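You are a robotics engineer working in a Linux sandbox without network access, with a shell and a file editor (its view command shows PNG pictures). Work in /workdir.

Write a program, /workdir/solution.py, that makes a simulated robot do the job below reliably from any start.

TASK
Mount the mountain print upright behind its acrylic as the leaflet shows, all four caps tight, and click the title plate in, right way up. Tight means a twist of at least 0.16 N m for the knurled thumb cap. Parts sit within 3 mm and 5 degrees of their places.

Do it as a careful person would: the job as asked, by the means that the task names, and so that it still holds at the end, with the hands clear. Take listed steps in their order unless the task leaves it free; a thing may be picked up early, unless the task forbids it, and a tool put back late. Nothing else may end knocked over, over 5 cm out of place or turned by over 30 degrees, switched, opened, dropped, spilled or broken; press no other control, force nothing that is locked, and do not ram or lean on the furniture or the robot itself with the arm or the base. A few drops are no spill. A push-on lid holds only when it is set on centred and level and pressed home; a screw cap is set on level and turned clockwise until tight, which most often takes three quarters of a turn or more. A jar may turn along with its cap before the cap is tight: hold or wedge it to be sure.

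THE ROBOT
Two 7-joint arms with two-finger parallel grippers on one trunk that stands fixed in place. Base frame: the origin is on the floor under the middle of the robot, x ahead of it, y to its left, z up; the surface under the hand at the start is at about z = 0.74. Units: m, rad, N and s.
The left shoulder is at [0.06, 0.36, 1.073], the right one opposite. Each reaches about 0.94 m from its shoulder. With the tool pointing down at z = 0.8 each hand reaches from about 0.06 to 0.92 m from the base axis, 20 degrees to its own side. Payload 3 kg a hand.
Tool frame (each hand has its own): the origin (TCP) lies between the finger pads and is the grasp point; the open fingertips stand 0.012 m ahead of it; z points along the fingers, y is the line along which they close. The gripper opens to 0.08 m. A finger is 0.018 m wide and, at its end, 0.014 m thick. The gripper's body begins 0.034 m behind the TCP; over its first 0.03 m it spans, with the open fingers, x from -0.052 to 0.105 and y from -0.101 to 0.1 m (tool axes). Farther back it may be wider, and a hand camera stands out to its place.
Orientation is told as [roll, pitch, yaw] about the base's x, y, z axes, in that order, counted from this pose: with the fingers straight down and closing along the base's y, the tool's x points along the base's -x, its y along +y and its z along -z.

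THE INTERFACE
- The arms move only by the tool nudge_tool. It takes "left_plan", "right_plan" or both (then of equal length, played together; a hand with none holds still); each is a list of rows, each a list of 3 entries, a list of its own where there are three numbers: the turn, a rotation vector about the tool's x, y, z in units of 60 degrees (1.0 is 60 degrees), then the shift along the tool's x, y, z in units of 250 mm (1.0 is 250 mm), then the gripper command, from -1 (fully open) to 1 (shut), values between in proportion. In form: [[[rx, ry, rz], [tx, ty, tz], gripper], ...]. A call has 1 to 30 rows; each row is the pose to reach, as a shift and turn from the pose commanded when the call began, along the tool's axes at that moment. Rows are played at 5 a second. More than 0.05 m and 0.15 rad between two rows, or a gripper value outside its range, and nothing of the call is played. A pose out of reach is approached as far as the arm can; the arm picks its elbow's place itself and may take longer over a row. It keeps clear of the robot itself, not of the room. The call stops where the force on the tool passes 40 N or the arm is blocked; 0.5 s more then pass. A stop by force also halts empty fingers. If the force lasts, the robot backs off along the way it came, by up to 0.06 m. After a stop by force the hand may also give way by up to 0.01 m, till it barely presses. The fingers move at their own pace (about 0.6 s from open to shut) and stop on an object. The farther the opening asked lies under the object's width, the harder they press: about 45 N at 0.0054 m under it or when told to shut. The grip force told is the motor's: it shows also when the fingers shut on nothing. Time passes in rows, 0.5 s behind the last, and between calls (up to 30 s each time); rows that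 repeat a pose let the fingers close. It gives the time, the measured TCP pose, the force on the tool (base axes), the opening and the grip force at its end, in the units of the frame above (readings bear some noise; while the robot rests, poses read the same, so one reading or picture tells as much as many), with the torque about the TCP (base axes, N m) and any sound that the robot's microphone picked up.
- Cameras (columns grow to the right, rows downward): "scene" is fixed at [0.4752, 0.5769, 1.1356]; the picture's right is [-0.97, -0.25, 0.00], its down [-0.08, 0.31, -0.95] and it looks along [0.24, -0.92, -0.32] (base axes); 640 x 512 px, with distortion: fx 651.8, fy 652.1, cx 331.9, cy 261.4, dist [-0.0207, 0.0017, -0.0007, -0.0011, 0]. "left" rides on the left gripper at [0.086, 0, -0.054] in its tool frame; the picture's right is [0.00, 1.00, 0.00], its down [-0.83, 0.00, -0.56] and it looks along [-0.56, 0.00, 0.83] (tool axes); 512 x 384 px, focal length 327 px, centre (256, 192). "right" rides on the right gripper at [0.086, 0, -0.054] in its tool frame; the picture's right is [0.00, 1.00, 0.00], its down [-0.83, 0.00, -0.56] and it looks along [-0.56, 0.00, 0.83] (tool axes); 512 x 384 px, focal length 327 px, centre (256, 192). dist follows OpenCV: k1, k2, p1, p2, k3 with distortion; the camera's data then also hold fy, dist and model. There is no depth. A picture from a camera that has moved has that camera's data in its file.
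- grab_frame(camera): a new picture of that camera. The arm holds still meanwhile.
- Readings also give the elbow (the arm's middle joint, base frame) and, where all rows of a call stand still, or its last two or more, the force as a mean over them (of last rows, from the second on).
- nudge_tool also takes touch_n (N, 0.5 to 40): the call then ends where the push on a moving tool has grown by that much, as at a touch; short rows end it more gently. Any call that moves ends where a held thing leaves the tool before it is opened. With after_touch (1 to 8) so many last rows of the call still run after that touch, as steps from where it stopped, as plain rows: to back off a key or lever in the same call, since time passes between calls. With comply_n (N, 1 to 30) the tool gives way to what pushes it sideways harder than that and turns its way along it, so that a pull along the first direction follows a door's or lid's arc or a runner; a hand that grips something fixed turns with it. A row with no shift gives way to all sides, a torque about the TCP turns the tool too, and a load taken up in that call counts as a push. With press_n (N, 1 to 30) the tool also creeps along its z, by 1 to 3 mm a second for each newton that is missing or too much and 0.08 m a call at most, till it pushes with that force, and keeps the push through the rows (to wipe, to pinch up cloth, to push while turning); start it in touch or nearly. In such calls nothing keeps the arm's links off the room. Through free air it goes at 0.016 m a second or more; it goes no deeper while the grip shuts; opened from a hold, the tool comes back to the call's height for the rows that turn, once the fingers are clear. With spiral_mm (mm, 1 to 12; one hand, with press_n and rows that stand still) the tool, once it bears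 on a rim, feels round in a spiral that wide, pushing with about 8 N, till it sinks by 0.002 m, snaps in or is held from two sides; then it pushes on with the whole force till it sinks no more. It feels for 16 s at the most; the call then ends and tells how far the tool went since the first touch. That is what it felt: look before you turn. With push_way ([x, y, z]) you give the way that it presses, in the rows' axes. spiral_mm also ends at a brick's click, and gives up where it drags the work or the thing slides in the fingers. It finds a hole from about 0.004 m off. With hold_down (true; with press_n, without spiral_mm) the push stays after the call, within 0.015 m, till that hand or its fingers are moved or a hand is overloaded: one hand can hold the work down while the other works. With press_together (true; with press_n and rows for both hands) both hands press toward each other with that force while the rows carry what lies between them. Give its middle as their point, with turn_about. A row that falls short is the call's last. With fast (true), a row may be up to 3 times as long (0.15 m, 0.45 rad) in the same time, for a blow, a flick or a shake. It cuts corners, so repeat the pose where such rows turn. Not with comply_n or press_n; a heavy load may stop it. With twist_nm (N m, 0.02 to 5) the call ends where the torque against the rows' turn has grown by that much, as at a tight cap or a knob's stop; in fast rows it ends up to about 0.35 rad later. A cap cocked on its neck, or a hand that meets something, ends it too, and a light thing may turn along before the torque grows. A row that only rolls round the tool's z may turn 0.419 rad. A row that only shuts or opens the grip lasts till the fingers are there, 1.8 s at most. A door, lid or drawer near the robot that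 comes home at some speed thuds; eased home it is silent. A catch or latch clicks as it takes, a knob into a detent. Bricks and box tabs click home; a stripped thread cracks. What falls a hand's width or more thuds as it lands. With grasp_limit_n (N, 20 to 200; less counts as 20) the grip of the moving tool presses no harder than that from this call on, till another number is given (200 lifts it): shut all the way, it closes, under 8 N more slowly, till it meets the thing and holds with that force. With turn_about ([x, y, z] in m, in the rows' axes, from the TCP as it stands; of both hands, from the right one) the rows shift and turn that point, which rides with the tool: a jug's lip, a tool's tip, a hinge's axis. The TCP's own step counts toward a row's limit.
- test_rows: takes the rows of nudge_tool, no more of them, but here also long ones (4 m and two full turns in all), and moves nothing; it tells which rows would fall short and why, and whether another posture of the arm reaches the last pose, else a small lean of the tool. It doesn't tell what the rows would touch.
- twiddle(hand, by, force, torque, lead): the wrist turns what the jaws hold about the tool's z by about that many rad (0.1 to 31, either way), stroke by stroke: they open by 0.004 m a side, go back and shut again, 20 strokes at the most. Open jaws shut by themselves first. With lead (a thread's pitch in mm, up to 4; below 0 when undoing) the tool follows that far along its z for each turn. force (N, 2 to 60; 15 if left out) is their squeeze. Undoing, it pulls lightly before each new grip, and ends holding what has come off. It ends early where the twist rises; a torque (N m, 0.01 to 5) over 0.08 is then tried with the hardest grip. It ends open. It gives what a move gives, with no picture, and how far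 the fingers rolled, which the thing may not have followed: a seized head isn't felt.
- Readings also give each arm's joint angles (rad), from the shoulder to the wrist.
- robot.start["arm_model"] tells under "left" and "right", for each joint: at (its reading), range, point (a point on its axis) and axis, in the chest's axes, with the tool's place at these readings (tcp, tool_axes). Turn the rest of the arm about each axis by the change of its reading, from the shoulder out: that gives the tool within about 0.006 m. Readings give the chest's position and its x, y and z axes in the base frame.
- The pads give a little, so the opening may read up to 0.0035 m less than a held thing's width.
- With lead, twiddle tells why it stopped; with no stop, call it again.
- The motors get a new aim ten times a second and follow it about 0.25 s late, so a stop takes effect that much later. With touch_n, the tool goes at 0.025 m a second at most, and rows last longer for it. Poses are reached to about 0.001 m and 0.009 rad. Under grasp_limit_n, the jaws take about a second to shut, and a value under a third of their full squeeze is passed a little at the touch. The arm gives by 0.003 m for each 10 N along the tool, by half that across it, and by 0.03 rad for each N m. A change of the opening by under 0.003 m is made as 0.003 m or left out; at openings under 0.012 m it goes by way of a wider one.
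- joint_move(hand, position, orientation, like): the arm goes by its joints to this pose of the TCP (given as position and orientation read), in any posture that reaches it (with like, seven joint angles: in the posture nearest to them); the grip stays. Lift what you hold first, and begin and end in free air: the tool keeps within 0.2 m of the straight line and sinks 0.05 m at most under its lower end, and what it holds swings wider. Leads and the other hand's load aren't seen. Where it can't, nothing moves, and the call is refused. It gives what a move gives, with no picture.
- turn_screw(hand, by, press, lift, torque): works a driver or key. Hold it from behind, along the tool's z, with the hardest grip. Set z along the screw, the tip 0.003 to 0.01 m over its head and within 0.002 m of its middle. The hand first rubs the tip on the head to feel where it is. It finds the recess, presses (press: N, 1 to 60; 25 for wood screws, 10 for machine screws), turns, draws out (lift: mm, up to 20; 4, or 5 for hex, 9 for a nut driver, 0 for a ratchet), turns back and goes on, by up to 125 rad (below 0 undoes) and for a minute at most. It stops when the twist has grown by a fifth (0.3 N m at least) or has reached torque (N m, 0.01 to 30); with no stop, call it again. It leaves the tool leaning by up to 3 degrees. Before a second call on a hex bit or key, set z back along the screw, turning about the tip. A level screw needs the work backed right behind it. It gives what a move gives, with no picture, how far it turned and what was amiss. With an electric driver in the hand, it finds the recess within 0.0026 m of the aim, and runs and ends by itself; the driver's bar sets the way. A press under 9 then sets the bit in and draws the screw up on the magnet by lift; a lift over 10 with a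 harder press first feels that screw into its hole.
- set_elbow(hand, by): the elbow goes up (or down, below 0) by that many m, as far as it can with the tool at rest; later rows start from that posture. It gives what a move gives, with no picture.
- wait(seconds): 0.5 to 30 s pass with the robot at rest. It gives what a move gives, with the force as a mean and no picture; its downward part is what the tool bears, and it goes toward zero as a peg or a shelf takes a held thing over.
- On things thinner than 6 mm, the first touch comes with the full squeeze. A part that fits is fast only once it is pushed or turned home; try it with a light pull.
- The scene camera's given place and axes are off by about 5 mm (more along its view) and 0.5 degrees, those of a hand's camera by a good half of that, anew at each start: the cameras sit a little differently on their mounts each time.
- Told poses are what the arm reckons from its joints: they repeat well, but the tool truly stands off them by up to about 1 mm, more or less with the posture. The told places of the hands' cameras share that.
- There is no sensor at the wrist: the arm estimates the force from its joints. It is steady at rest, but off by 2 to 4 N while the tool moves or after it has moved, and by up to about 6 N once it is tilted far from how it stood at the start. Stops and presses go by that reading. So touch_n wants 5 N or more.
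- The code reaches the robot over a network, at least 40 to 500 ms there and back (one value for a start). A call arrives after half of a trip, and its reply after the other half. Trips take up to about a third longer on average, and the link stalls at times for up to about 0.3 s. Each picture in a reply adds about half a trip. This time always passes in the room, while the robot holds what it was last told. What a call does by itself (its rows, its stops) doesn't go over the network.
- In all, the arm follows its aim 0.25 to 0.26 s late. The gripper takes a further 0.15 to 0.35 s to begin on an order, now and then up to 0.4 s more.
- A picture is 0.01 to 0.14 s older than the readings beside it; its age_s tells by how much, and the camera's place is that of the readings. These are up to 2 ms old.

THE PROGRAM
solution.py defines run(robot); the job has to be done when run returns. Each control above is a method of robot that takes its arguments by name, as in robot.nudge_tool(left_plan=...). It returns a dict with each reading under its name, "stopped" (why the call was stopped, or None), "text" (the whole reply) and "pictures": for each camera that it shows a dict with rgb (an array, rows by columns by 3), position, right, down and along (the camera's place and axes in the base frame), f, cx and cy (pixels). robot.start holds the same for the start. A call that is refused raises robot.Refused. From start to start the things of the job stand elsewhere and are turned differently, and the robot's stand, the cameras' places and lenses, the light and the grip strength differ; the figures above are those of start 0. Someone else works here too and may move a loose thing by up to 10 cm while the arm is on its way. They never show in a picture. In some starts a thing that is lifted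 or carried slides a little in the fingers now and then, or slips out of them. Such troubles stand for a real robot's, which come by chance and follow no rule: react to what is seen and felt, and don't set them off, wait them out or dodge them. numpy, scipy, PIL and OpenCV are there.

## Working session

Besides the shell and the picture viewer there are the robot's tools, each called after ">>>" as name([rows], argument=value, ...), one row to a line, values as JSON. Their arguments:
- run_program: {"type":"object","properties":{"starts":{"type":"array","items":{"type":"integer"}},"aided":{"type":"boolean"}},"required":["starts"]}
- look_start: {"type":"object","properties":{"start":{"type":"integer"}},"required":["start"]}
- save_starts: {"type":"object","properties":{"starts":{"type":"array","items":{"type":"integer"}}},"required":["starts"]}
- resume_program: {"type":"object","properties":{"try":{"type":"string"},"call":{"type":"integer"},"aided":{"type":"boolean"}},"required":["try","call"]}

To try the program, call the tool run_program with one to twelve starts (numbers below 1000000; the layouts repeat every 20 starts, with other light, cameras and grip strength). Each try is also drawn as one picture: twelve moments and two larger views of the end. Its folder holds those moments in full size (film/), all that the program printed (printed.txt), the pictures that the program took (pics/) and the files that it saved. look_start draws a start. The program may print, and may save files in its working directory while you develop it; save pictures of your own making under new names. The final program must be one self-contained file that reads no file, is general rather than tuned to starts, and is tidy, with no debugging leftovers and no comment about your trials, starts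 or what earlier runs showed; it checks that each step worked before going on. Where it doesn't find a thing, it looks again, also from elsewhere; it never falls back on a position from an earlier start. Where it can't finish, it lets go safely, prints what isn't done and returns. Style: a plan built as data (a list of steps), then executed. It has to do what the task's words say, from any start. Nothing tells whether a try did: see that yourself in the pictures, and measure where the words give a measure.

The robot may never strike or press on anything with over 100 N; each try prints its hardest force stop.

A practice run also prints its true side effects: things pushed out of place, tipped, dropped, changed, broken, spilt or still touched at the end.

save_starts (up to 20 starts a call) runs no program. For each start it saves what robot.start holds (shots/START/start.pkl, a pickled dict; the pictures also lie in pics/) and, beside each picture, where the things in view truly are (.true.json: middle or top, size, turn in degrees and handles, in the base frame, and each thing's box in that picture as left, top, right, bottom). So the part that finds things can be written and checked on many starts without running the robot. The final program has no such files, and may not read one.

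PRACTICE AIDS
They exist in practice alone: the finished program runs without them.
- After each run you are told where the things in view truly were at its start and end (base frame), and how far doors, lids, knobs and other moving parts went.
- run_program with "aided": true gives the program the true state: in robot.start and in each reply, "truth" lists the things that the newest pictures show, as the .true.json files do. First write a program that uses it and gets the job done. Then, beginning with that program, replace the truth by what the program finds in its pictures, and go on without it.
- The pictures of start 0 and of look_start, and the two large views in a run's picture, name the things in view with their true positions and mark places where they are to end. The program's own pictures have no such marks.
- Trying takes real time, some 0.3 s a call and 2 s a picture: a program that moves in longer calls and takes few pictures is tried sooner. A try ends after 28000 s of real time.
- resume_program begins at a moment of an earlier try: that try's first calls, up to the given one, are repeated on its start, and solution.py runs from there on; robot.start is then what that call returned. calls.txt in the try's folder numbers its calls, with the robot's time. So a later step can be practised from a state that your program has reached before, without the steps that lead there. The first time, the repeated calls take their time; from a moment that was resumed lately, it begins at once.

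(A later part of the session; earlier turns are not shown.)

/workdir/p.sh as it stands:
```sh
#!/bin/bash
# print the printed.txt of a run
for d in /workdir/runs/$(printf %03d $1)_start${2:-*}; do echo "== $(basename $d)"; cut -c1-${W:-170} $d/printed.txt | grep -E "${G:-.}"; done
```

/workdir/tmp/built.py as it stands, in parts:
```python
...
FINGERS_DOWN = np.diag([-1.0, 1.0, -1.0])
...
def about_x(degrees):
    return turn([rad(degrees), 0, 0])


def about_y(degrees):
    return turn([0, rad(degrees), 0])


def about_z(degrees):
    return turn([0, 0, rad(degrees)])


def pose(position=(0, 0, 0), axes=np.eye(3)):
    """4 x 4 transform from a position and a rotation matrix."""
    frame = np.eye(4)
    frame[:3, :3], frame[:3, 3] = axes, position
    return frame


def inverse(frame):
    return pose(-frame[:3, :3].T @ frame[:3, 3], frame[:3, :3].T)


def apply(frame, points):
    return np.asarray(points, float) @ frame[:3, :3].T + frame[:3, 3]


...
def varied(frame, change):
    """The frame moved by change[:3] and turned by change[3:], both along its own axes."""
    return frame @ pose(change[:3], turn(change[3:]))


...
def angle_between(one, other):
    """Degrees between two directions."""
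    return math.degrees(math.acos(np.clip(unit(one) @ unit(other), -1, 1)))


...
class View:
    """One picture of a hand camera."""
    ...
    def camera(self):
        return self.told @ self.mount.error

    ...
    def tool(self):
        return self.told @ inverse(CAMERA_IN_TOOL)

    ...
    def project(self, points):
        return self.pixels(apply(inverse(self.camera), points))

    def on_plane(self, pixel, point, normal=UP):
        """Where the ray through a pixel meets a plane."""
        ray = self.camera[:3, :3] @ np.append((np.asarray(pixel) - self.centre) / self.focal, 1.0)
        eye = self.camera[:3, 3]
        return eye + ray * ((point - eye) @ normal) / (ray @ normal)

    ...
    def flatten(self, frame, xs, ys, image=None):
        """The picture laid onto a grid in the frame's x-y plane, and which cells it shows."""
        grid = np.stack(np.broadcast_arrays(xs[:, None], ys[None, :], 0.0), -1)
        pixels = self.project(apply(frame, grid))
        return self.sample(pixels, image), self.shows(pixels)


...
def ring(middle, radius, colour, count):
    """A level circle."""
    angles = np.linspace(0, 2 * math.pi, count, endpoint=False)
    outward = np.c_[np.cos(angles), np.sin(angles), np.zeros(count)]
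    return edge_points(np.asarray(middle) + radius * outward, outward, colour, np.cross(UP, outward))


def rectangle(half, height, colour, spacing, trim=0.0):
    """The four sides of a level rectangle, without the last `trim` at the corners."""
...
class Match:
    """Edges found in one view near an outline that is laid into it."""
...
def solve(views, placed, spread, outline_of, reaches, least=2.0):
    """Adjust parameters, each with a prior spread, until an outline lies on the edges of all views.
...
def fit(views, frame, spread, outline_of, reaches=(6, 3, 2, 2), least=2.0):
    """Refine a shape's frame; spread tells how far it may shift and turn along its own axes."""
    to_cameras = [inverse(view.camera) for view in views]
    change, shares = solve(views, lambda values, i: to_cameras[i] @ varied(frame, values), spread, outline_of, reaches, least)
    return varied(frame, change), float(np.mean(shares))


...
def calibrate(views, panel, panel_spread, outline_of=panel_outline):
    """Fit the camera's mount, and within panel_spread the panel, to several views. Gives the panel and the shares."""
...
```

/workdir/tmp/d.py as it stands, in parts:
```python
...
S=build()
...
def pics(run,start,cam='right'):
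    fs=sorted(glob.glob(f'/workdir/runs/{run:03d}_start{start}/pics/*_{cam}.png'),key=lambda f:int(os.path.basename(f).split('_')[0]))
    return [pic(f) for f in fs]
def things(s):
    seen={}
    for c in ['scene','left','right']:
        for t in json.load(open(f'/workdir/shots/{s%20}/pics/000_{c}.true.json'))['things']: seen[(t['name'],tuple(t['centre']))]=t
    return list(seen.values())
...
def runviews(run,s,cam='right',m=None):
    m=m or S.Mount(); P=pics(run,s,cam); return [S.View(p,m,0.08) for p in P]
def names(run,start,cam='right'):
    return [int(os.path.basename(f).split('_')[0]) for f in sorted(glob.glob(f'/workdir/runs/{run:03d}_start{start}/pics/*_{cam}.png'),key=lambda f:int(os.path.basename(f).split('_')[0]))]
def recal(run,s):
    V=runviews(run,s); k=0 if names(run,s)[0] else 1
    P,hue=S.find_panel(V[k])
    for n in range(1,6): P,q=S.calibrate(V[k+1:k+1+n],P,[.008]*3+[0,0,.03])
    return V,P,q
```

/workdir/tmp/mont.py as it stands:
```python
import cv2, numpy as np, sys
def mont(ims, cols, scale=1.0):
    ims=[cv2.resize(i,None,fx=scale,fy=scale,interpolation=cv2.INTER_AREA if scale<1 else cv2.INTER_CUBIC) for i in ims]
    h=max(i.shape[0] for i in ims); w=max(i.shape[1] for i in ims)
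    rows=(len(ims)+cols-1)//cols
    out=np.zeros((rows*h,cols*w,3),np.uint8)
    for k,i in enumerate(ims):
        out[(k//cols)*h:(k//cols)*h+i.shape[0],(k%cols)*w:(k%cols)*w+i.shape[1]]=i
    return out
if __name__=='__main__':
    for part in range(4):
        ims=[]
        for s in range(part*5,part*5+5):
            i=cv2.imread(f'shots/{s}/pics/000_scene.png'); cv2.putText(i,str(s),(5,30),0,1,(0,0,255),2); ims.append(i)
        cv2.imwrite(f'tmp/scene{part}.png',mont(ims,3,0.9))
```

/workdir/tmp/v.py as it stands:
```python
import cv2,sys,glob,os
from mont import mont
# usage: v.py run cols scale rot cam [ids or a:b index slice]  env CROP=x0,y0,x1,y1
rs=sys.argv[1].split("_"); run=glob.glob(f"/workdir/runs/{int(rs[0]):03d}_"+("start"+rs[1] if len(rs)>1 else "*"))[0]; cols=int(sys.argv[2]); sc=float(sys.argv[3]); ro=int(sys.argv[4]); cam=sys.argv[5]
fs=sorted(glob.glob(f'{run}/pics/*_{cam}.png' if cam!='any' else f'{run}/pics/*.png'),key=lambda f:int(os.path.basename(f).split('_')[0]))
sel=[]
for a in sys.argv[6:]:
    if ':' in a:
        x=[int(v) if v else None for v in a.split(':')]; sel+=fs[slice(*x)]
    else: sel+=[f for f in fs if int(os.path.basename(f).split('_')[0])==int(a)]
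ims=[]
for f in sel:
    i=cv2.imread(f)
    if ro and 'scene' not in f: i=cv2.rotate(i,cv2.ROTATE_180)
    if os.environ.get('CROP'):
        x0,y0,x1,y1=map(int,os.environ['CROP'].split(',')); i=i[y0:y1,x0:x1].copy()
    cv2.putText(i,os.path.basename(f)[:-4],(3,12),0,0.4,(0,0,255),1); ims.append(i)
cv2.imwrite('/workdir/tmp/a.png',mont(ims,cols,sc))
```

View /workdir/tmp/a.png

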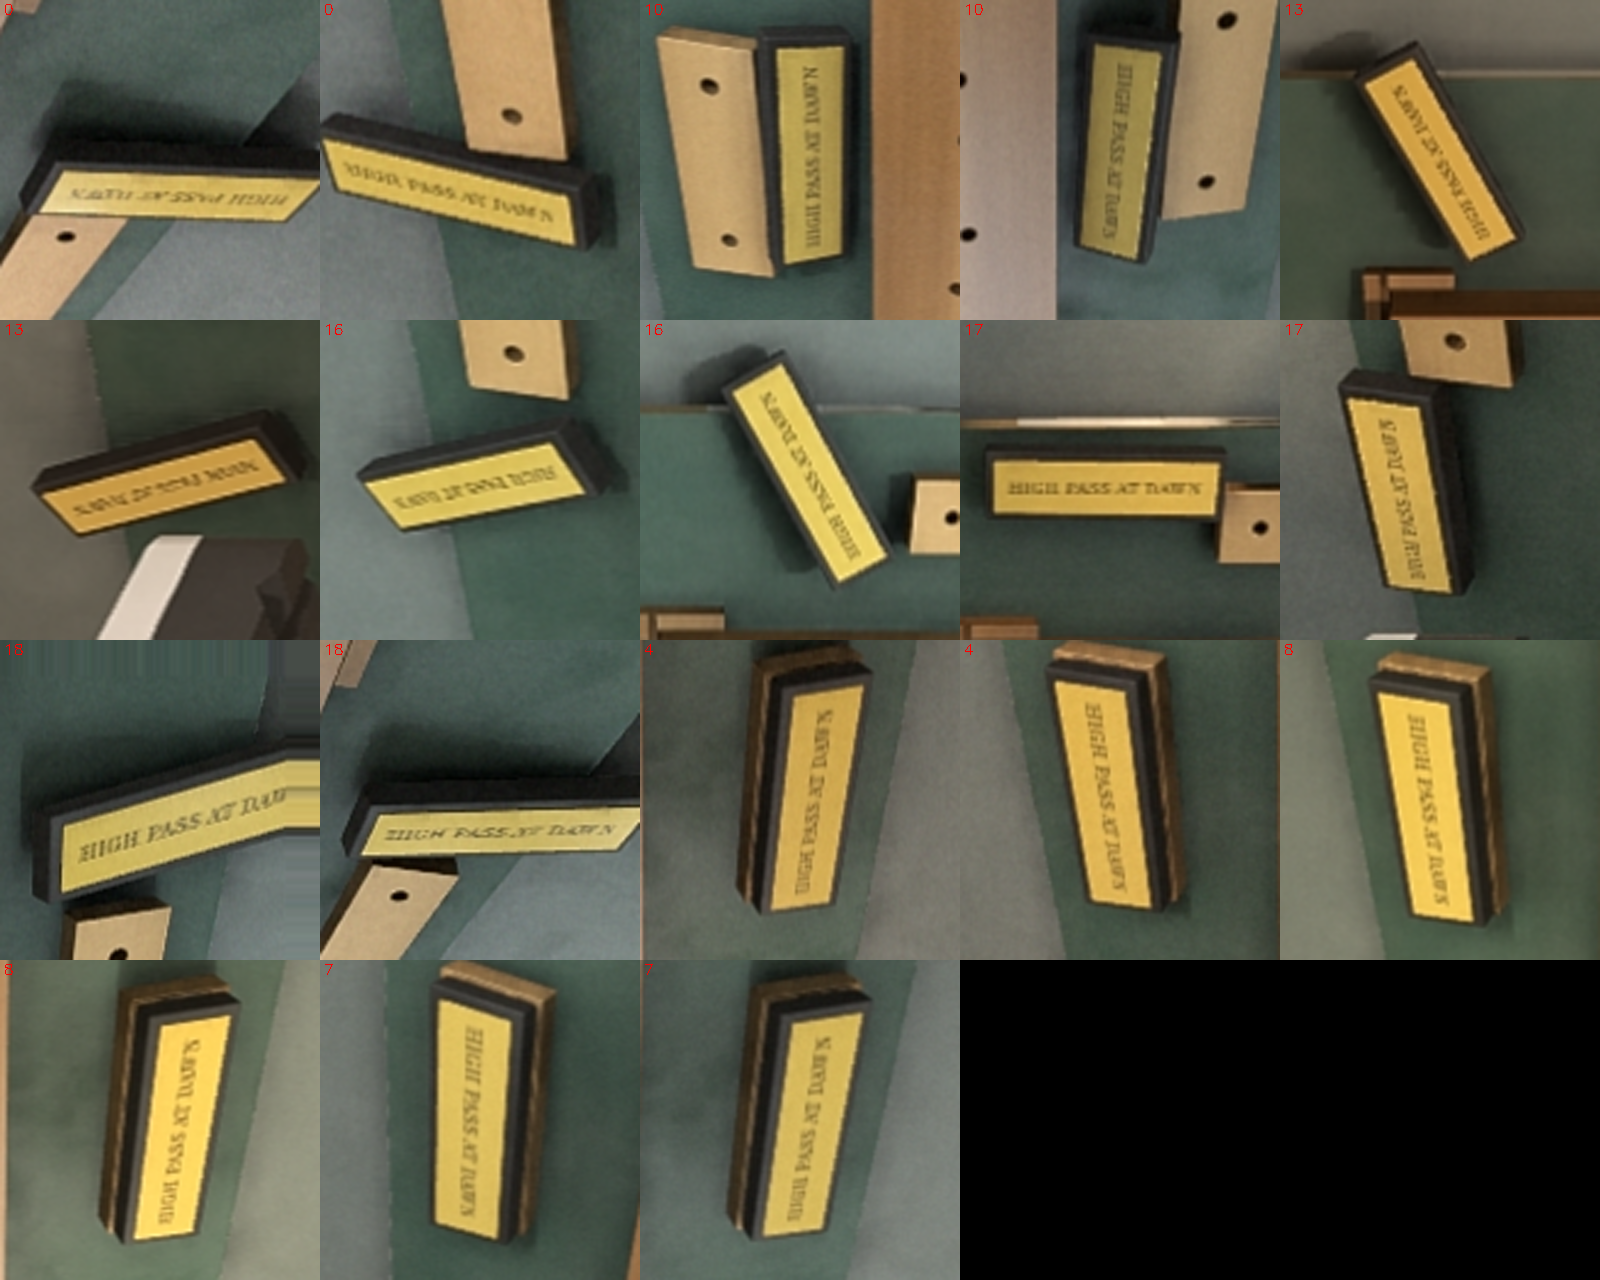

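```bash
cd /workdir && export PYTHONPATH=$PYTHONPATH:tmp && cat > tmp/t2.py <<'EOF'
from d import *
import pickle
data=[]
for run,s in [(10,0),(10,10),(10,13),(10,16),(10,17),(10,18),(10,4),(10,8),(21,7)]:
    V,P,q=recal(run,s)
    t=[t for t in things(s) if t['name'].startswith('title')][0]
    c=np.array(t['centre']); best=[]
    for v in V:
        p=v.project(c); d=np.linalg.norm(v.camera[:3,3]-c)
        if 70<p[0]<440 and 50<p[1]<260 and S.apply(S.inverse(v.camera),c)[2]>0 and d<0.36: best.append((d,v,p))
    best.sort(key=lambda b:b[0]); W=[b[1] for b in best[:4]]
    ol=lambda half:(lambda eye:S.rectangle(half,0,S.GOLD,0.002,0.002))
    fits=[]
    for roll in (-35,0,35):
      for pitch in (-10,0,10):
        ax=S.about_z(t['yaw']+90)@S.about_y(roll)@S.about_x(pitch)
        g=S.pose(c+ax[:,2]*0.008,ax)
        fits.append(S.fit(W,g,[.004]*3+[.1,.2,.05],ol(S.LABEL_HALF),(8,5,3,2,2)))
    f,sh=max(fits,key=lambda x:x[1])
    # size
    res=[]
    for ax in (0,1):
        e=[]
        for v in W:
            tc=S.inverse(v.camera)@f; o=ol(S.LABEL_HALF)(None); o=o[np.abs(o[:,3+ax])>0.5]
            m=S.Match(v,tc,o,2); 
            pts=np.array([S.apply(S.inverse(f),v.on_plane(px,f[:3,3],f[:3,2])) for px in m.found])
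            if len(pts): e.append(np.mean(np.abs(pts[:,ax])))
        res.append(np.mean(e)*1000)
    print(s,len(W),round(sh,2),(f[:3,3]-f[:3,2]*0.008-c)*1000,round(S.angle_between(f[:3,2],S.UP)),t['tilt'],np.round(res,2),np.round(S.apply(S.inverse(P),f[:3,3]),4))
    for v in W:
        flat,shown=v.flatten(f,np.linspace(.008,-.008,65),np.linspace(.033,-.033,265),v.rgb)
        data.append((s,flat))
pickle.dump(data,open('tmp/labels.pkl','wb'))
ims=[np.clip(f[:,:,::-1],0,255).astype(np.uint8) for s,f in data]
avg=np.mean([f/f.mean() for s,f in data],0); avg=np.clip(avg*150,0,255).astype(np.uint8)[:,:,::-1].copy()
cv2.imwrite('tmp/a.png',mont(ims+[avg],5,1.2))
EOF
python tmp/t2.py
```

```text
0 3 0.65 [ 1.3061 -0.449   5.0976] 8 10 [ 8.27 33.52] [-0.1724 -0.0504 -0.0059]
10 4 0.52 [-1.2799 -0.1365 -6.5183] 35 35 [ 8.24 33.64] [-0.1251  0.0088 -0.0117]
13 2 0.92 [ 0.0901  1.0423 -4.3316] 2 0 [ 8.42 32.98] [-0.1631 -0.0979 -0.0011]
16 3 0.67 [ 1.1443  4.5512 -2.2079] 10 10 [ 8.9  33.49] [-0.1663 -0.0673 -0.0066]
17 2 0.9 [ 4.5261 -4.8248  2.3561] 41 0 [ 8.52 33.82] [-0.1704 -0.0736 -0.0034]
18 3 0.74 [5.017  3.5947 3.2183] 15 9 [ 8.37 32.87] [-0.164 -0.059 -0.004]
4 4 0.77 [-1.0996  0.5254 -3.4001] 2 0 [ 8.49 33.74] [-0.1549  0.0003 -0.0033]
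8 4 0.64 [1.516  0.1916 0.7192] 3 0 [ 8.66 33.3 ] [-0.1547 -0.0009 -0.001 ]
7 4 0.93 [ 0.6936  0.7587 -2.0388] 3 0 [ 8.28 33.36] [-0.1551  0.0002 -0.0008]
```

View /workdir/tmp/a.png

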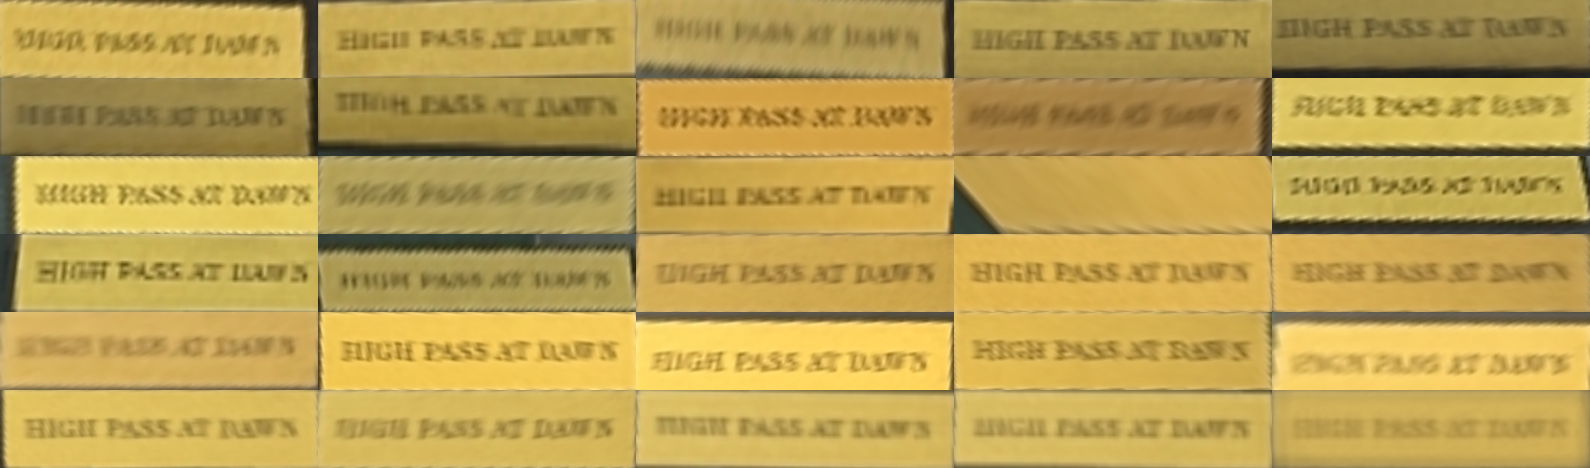

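```bash
cd /workdir && ./p.sh 21 7 | head -40; grep -n "" runs/021_start7/calls.txt | sed -n '150,215p' | cut -d: -f2 | tr '\n' ';'
```

```text
== 021_start7
feel 0.7671 [0.1 0.  0.1]
rise 1.3493
helper [0.882 0.908 0.964] [ 1.491 -2.811 -3.425]
barrel [-0.019  0.148 -0.008] True
   in hand [ 0.351  0.1   -1.069] -0.6147 0.8632
   in hand [ 0.261  0.109 -0.874] 0.0297 0.9339
   stud [ 0.302 -0.165  0.001] 0.9838
   down False [ 0.014  0.227 -0.903] [ 1.275 -0.416  0.305] 0.0173
   seen [-0.383 -0.019  0.251] 0.922
barrel [-0.137  0.134 -0.008] True
   in hand [-0.169  0.057 -1.042] -0.2142 0.9219
   in hand [-0.051  0.028 -1.068] 0.0155 0.9538
   stud [ 0.354 -0.1    0.001] 0.9539
   down False [ 0.528 -0.486  0.205] [-1.406 -0.57  -0.713] 0.0162
   seen [-0.262  0.456  0.118] 0.9047
barrel [-0.182  0.228 -0.008] True
   in hand [-0.097  0.105 -1.31 ] 0.1536 0.9619
MISHAP a part slipped out of the fingers
barrel [-0.156  0.411 -0.008] True
   in hand [-0.058  0.042 -0.747] -0.2113 0.8817
MISHAP a part slipped out of the fingers
barrel [-0.182  0.228 -0.008] True
   in hand [ 0.215  0.054 -1.155] -0.075 0.9659
   in hand [-0.113  0.064 -0.972] -0.2705 0.9074
   stud [0.383 0.122 0.002] 0.8638
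   down False [ 0.469 -0.542 -0.095] [ 0.221 -0.684  0.404] 0.0162
   seen [-0.625  0.076 -0.117] 0.916
barrel [-0.16   0.388 -0.009] False
   NOT HELD 0.0262
barrel [-0.16   0.388 -0.009] False
STOP right stopped in row 2 (right hand): the force on the tool passed its limit at 72 N (the readings are from after the [0.515 0.056 0.764]
barrel [-0.156  0.177 -0.008] True
   in hand [-0.032  0.057 -1.122] -0.1888 0.8819
   in hand [-0.046  0.013 -1.124] -0.1363 0.9153
   stud [ 0.279  0.076 -0.001] 0.9956
   down False [-0.109  0.212  0.101] [ 0.733 -1.342  0.593] 0.0171
   seen [0.173 0.777 0.215] 0.9462
time 341.1
refresh [-0.332  0.181] -0.0027 0.9156
150 193.2 s nudge_tool;151 194.1 s nudge_tool;152 195.7 s nudge_tool;153 195.7 s grab_frame;154 197.5 s nudge_tool;155 198.9 s nudge_tool;156 202.4 s joint_move;157 204.1 s nudge_tool;158 204.1 s grab_frame;159 207.0 s joint_move;160 207.9 s nudge_tool;161 208.0 s grab_frame;162 210.7 s joint_move;163 211.7 s nudge_tool;164 211.7 s grab_frame;165 214.9 s joint_move;166 215.9 s nudge_tool;167 215.9 s grab_frame;168 218.1 s joint_move;169 219.1 s nudge_tool;170 219.1 s grab_frame;171 220.8 s nudge_tool;172 222.0 s joint_move;173 223.8 s nudge_tool;174 223.9 s grab_frame;175 226.1 s nudge_tool;176 227.0 s nudge_tool;177 228.0 s nudge_tool;178 228.9 s nudge_tool;179 230.5 s nudge_tool;180 230.6 s grab_frame;181 232.4 s nudge_tool;182 234.2 s nudge_tool;183 236.4 s joint_move;184 238.5 s nudge_tool;185 239.5 s nudge_tool;186 240.4 s nudge_tool;187 241.4 s nudge_tool;188 241.4 s grab_frame;189 242.4 s nudge_tool;190 243.4 s nudge_tool;191 244.3 s nudge_tool;192 245.3 s nudge_tool;193 248.5 s nudge_tool;194 250.0 s nudge_tool;195 251.4 s nudge_tool;196 253.1 s nudge_tool;197 254.2 s joint_move;198 255.7 s nudge_tool;199 255.7 s grab_frame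;200 257.0 s nudge_tool;201 258.7 s joint_move;202 259.7 s nudge_tool;203 259.7 s grab_frame;204 261.4 s nudge_tool;205 264.7 s joint_move;206 266.1 s nudge_tool;207 267.0 s nudge_tool;208 268.0 s nudge_tool;209 268.0 s grab_frame;210 269.7 s nudge_tool;211 273.1 s joint_move;212 274.6 s nudge_tool;213 274.6 s grab_frame;214 276.3 s nudge_tool;215 279.5 s joint_move;
```

```bash
cd /workdir && export PYTHONPATH=$PYTHONPATH:tmp && grep -n "" runs/021_start7/calls.txt | sed -n '215,250p' | cut -d: -f2 | tr '\n' ';'; ls runs/021_start7/pics | grep png | sort -n | tr '\n' ' '; python tmp/v.py 21 4 0.75 1 right 36:48
```

```text
215 279.5 s joint_move;216 280.9 s nudge_tool;217 280.9 s grab_frame;218 283.2 s nudge_tool;219 284.1 s nudge_tool;220 285.2 s nudge_tool;221 286.1 s nudge_tool;222 287.7 s nudge_tool;223 289.5 s nudge_tool;224 292.4 s nudge_tool;225 295.1 s joint_move;226 296.9 s nudge_tool;227 298.7 s nudge_tool;228 300.3 s nudge_tool;229 301.7 s nudge_tool;230 303.3 s nudge_tool;231 305.1 s joint_move;232 306.5 s nudge_tool;233 306.6 s grab_frame;234 308.2 s nudge_tool;235 309.4 s joint_move;236 310.8 s nudge_tool;237 310.8 s grab_frame;238 313.0 s nudge_tool;239 313.9 s nudge_tool;240 314.9 s nudge_tool;241 315.9 s nudge_tool;242 317.4 s nudge_tool;243 317.5 s grab_frame;244 319.3 s nudge_tool;245 321.1 s nudge_tool;246 322.8 s joint_move;247 324.1 s nudge_tool;248 325.1 s nudge_tool;249 326.1 s nudge_tool;250 327.0 s nudge_tool;000_left.png 000_right.png 000_scene.png 005_right.png 009_right.png 012_right.png 016_right.png 021_right.png 024_right.png 034_right.png 037_left.png 041_left.png 043_left.png 048_right.png 052_right.png 055_right.png 059_right.png 062_right.png 066_right.png 069_right.png 073_right.png 078_right.png 085_right.png 095_right.png 108_right.png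 113_right.png 117_right.png 124_right.png 133_right.png 146_right.png 151_right.png 155_right.png 162_right.png 169_right.png 173_right.png 180_right.png 185_right.png 189_right.png 192_right.png 195_right.png 199_right.png 203_right.png 210_right.png 218_right.png 230_right.png 235_right.png 241_right.png 246_right.png 250_right.png 268_right.png 272_right.png 278_right.png 287_right.png 299_right.png 303_right.png 306_right.png 309_right.png 326_left.png 328_left.png 330_left.png 331_scene.png 337_scene.png 339_scene.png 342_scene.png 351_right.png 354_right.png 358_right.png 375_left.png 377_left.png 379_left.png 380_scene.png 386_scene.png 388_scene.png 391_scene.png 
```

View /workdir/tmp/a.png

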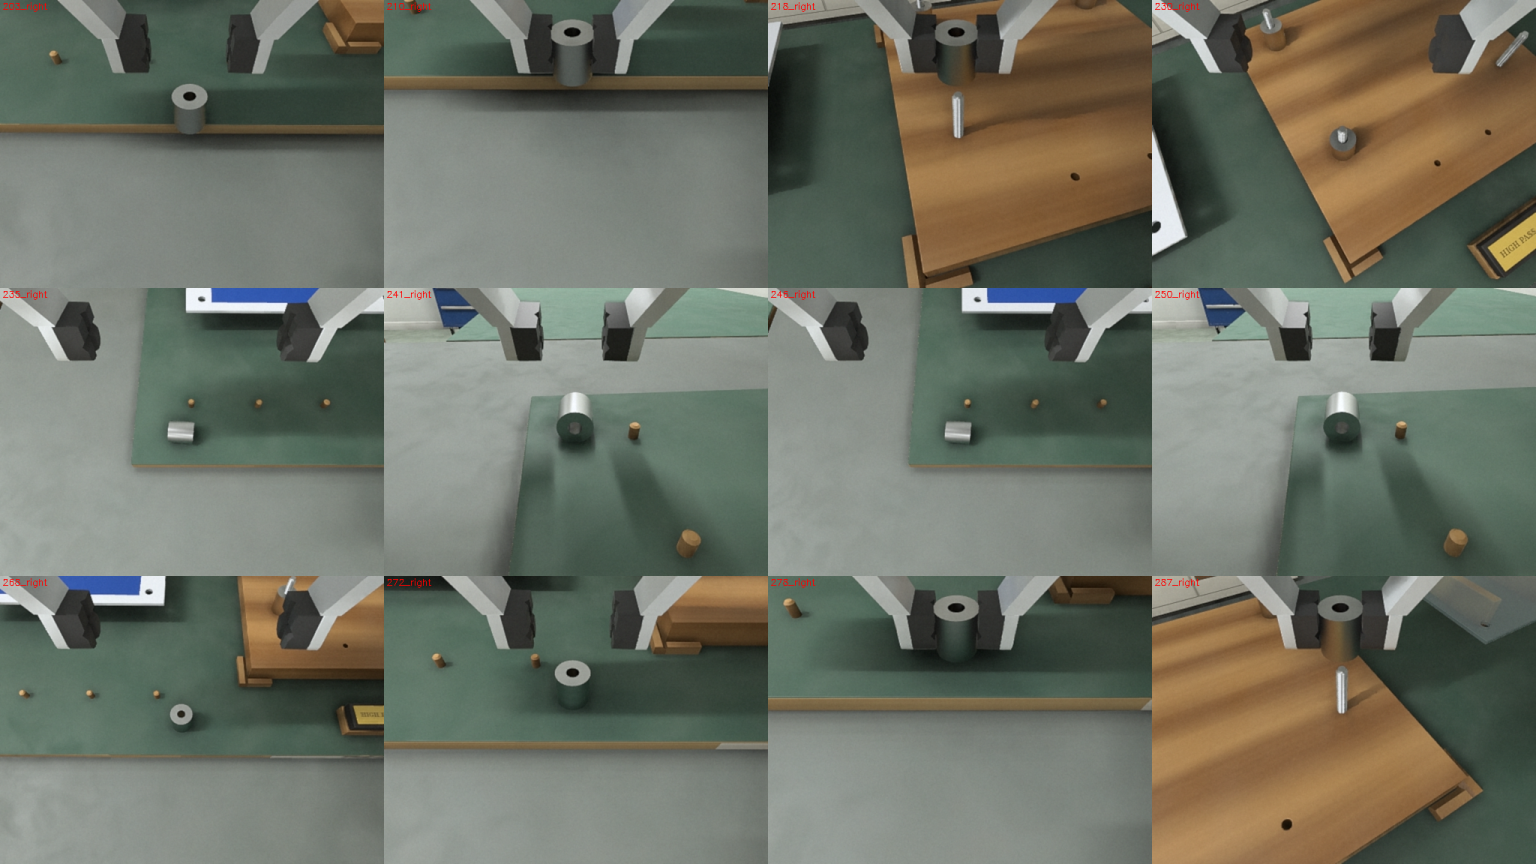

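```bash
cd /workdir && cp -r src tmp/src_backup_1 && git -C /workdir status >/dev/null 2>&1; export PYTHONPATH=$PYTHONPATH:tmp && cat > tmp/t3.py <<'EOF'
from d import *
# in-hand fits for caps: top ring only, at grasp and at hover
N=names(22,7); V=runviews(22,7); m=V[0].mount
P,q=S.calibrate(V[:5],S.pose((0.675,-0.326,0.767)),[.004,.004,0,0,0,.02],S.covered_panel_outline)
pp=pics(22,7)
held=S.pose((0,0,0.0085),S.FINGERS_DOWN.T)
for n in (437,445,472,480,508,516,543,551):
    v=S.View(pp[N.index(n)],m,0.024)
    for r in (0.0125,0.012):
      for nm,ol in (('top',lambda e:S.ring(S.UP*0.0065,r,S.ANY_COLOUR,32)),):
        expected=v.tool@held
        ap=S.pose(expected[:3,3],v.tool[:3,:3]); tc,off=S.inverse(v.camera),S.inverse(ap)@expected
        val,sh=S.solve([v],lambda c,_:tc@S.varied(ap,c)@off,[0.001,0.0005,0.002,0,0.05,0],ol,(12,8,5,3,2,2))
        print(n,r,np.round(val[:3]*1000,2),round(np.degrees(val[4]),1),round(sh[0],2),end='   ')
    print()
EOF
python tmp/t3.py
```

```text
437 0.0125 [-0.4  -0.02 -0.5 ] -0.2 1.0   437 0.012 [ 0.14  0.   -0.94] -1.9 1.0   
445 0.0125 [-0.25 -0.04 -0.53] 0.2 0.89   445 0.012 [ 0.09  0.1  -0.87] -1.5 0.98   
472 0.0125 [-0.28  0.04 -0.83] -0.2 1.0   472 0.012 [ 0.47  0.05 -1.42] -1.8 1.0   
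480 0.0125 [-0.41  0.05 -0.97] 1.7 0.82   480 0.012 [-0.23  0.13 -1.21] 0.2 0.95   
508 0.0125 [-0.12  0.07 -0.71] -0.6 1.0   508 0.012 [ 0.31 -0.   -1.1 ] -2.1 1.0   
516 0.0125 [-0.23 -0.04 -0.65] -0.5 0.95   516 0.012 [ 0.26 -0.06 -1.07] -2.1 0.95   
543 0.0125 [-0.4  -0.05 -0.74] -0.1 0.95   543 0.012 [ 0.35  0.1  -1.33] -1.8 1.0   
551 0.0125 [-0.1   0.15 -0.68] -1.6 0.83   551 0.012 [-0.02  0.17 -0.96] -2.6 0.75   
```

```bash
cd /workdir && export PYTHONPATH=$PYTHONPATH:tmp && cat > tmp/t4.py <<'EOF'
from d import *
# lettering template from start 7 pictures
acc=[]
for run in (22,24,25):
    V=runviews(run,7)
    P,q=S.calibrate(V[:5],S.pose((0.675,-0.326,0.767)),[.004,.004,0,0,0,.02],S.covered_panel_outline)
    g=P@S.pose((-0.155,0,0))
    for v in V:
        p=v.project(g[:3,3]); d=np.linalg.norm(v.camera[:3,3]-g[:3,3])
        if not(70<p[0]<440 and 50<p[1]<300 and d<0.3): continue
        f,sh=S.fit([v],g,[.003,.003,.001,0,0,.03],lambda e:S.rectangle(S.LABEL_HALF,0,S.GOLD,0.002,0.002),(8,5,3,2,2))
        if sh>0.85:
            flat,shown=v.flatten(f,np.linspace(.008,-.008,65),np.linspace(.033,-.033,265),v.rgb)
            if shown.all(): acc.append(flat/flat.mean()); print(run,round(d,2),round(sh,2),end='; ')
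avg=np.mean(acc,0)
ink=1-avg[...,:2].mean(2)/np.percentile(avg[...,:2].mean(2),70)
cv2.imwrite('tmp/a.png',cv2.resize(np.clip(255-ink*600,0,255).astype(np.uint8),None,fx=5,fy=5,interpolation=cv2.INTER_CUBIC))
print(np.round(ink[:,20:-20].mean(1)[16:50],2))
EOF
python tmp/t4.py
```

```text
22 0.24 1.0; 22 0.26 1.0; 24 0.24 1.0; 24 0.26 1.0; 25 0.24 1.0; [ 0.    0.    0.   -0.   -0.   -0.    0.    0.03  0.06  0.11  0.15  0.16  0.16  0.16  0.15  0.16  0.16  0.16  0.16  0.16  0.16  0.16  0.15  0.11  0.06  0.02  0.   -0.   -0.    0.    0.    0.    0.
  0.  ]
```

View /workdir/tmp/a.png

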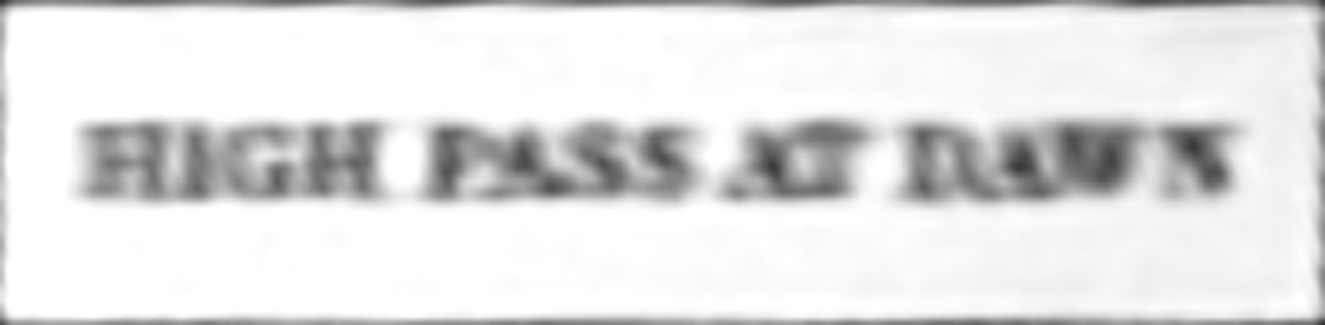

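```bash
cd /workdir && export PYTHONPATH=$PYTHONPATH:tmp && cat >> tmp/t4.py <<'EOF'
band=ink[24:40,12:252].reshape(2,8,60,4).mean((1,3))
for r in band: print(''.join(str(int(np.clip(round(x/band.max()*9),0,9))) for x in r))
EOF
python tmp/t4.py | tail -2
```

```text
046574655444566610486556347637730046567621575536659897469741
147575766576676610584478766855752458767401575767977884245841
```

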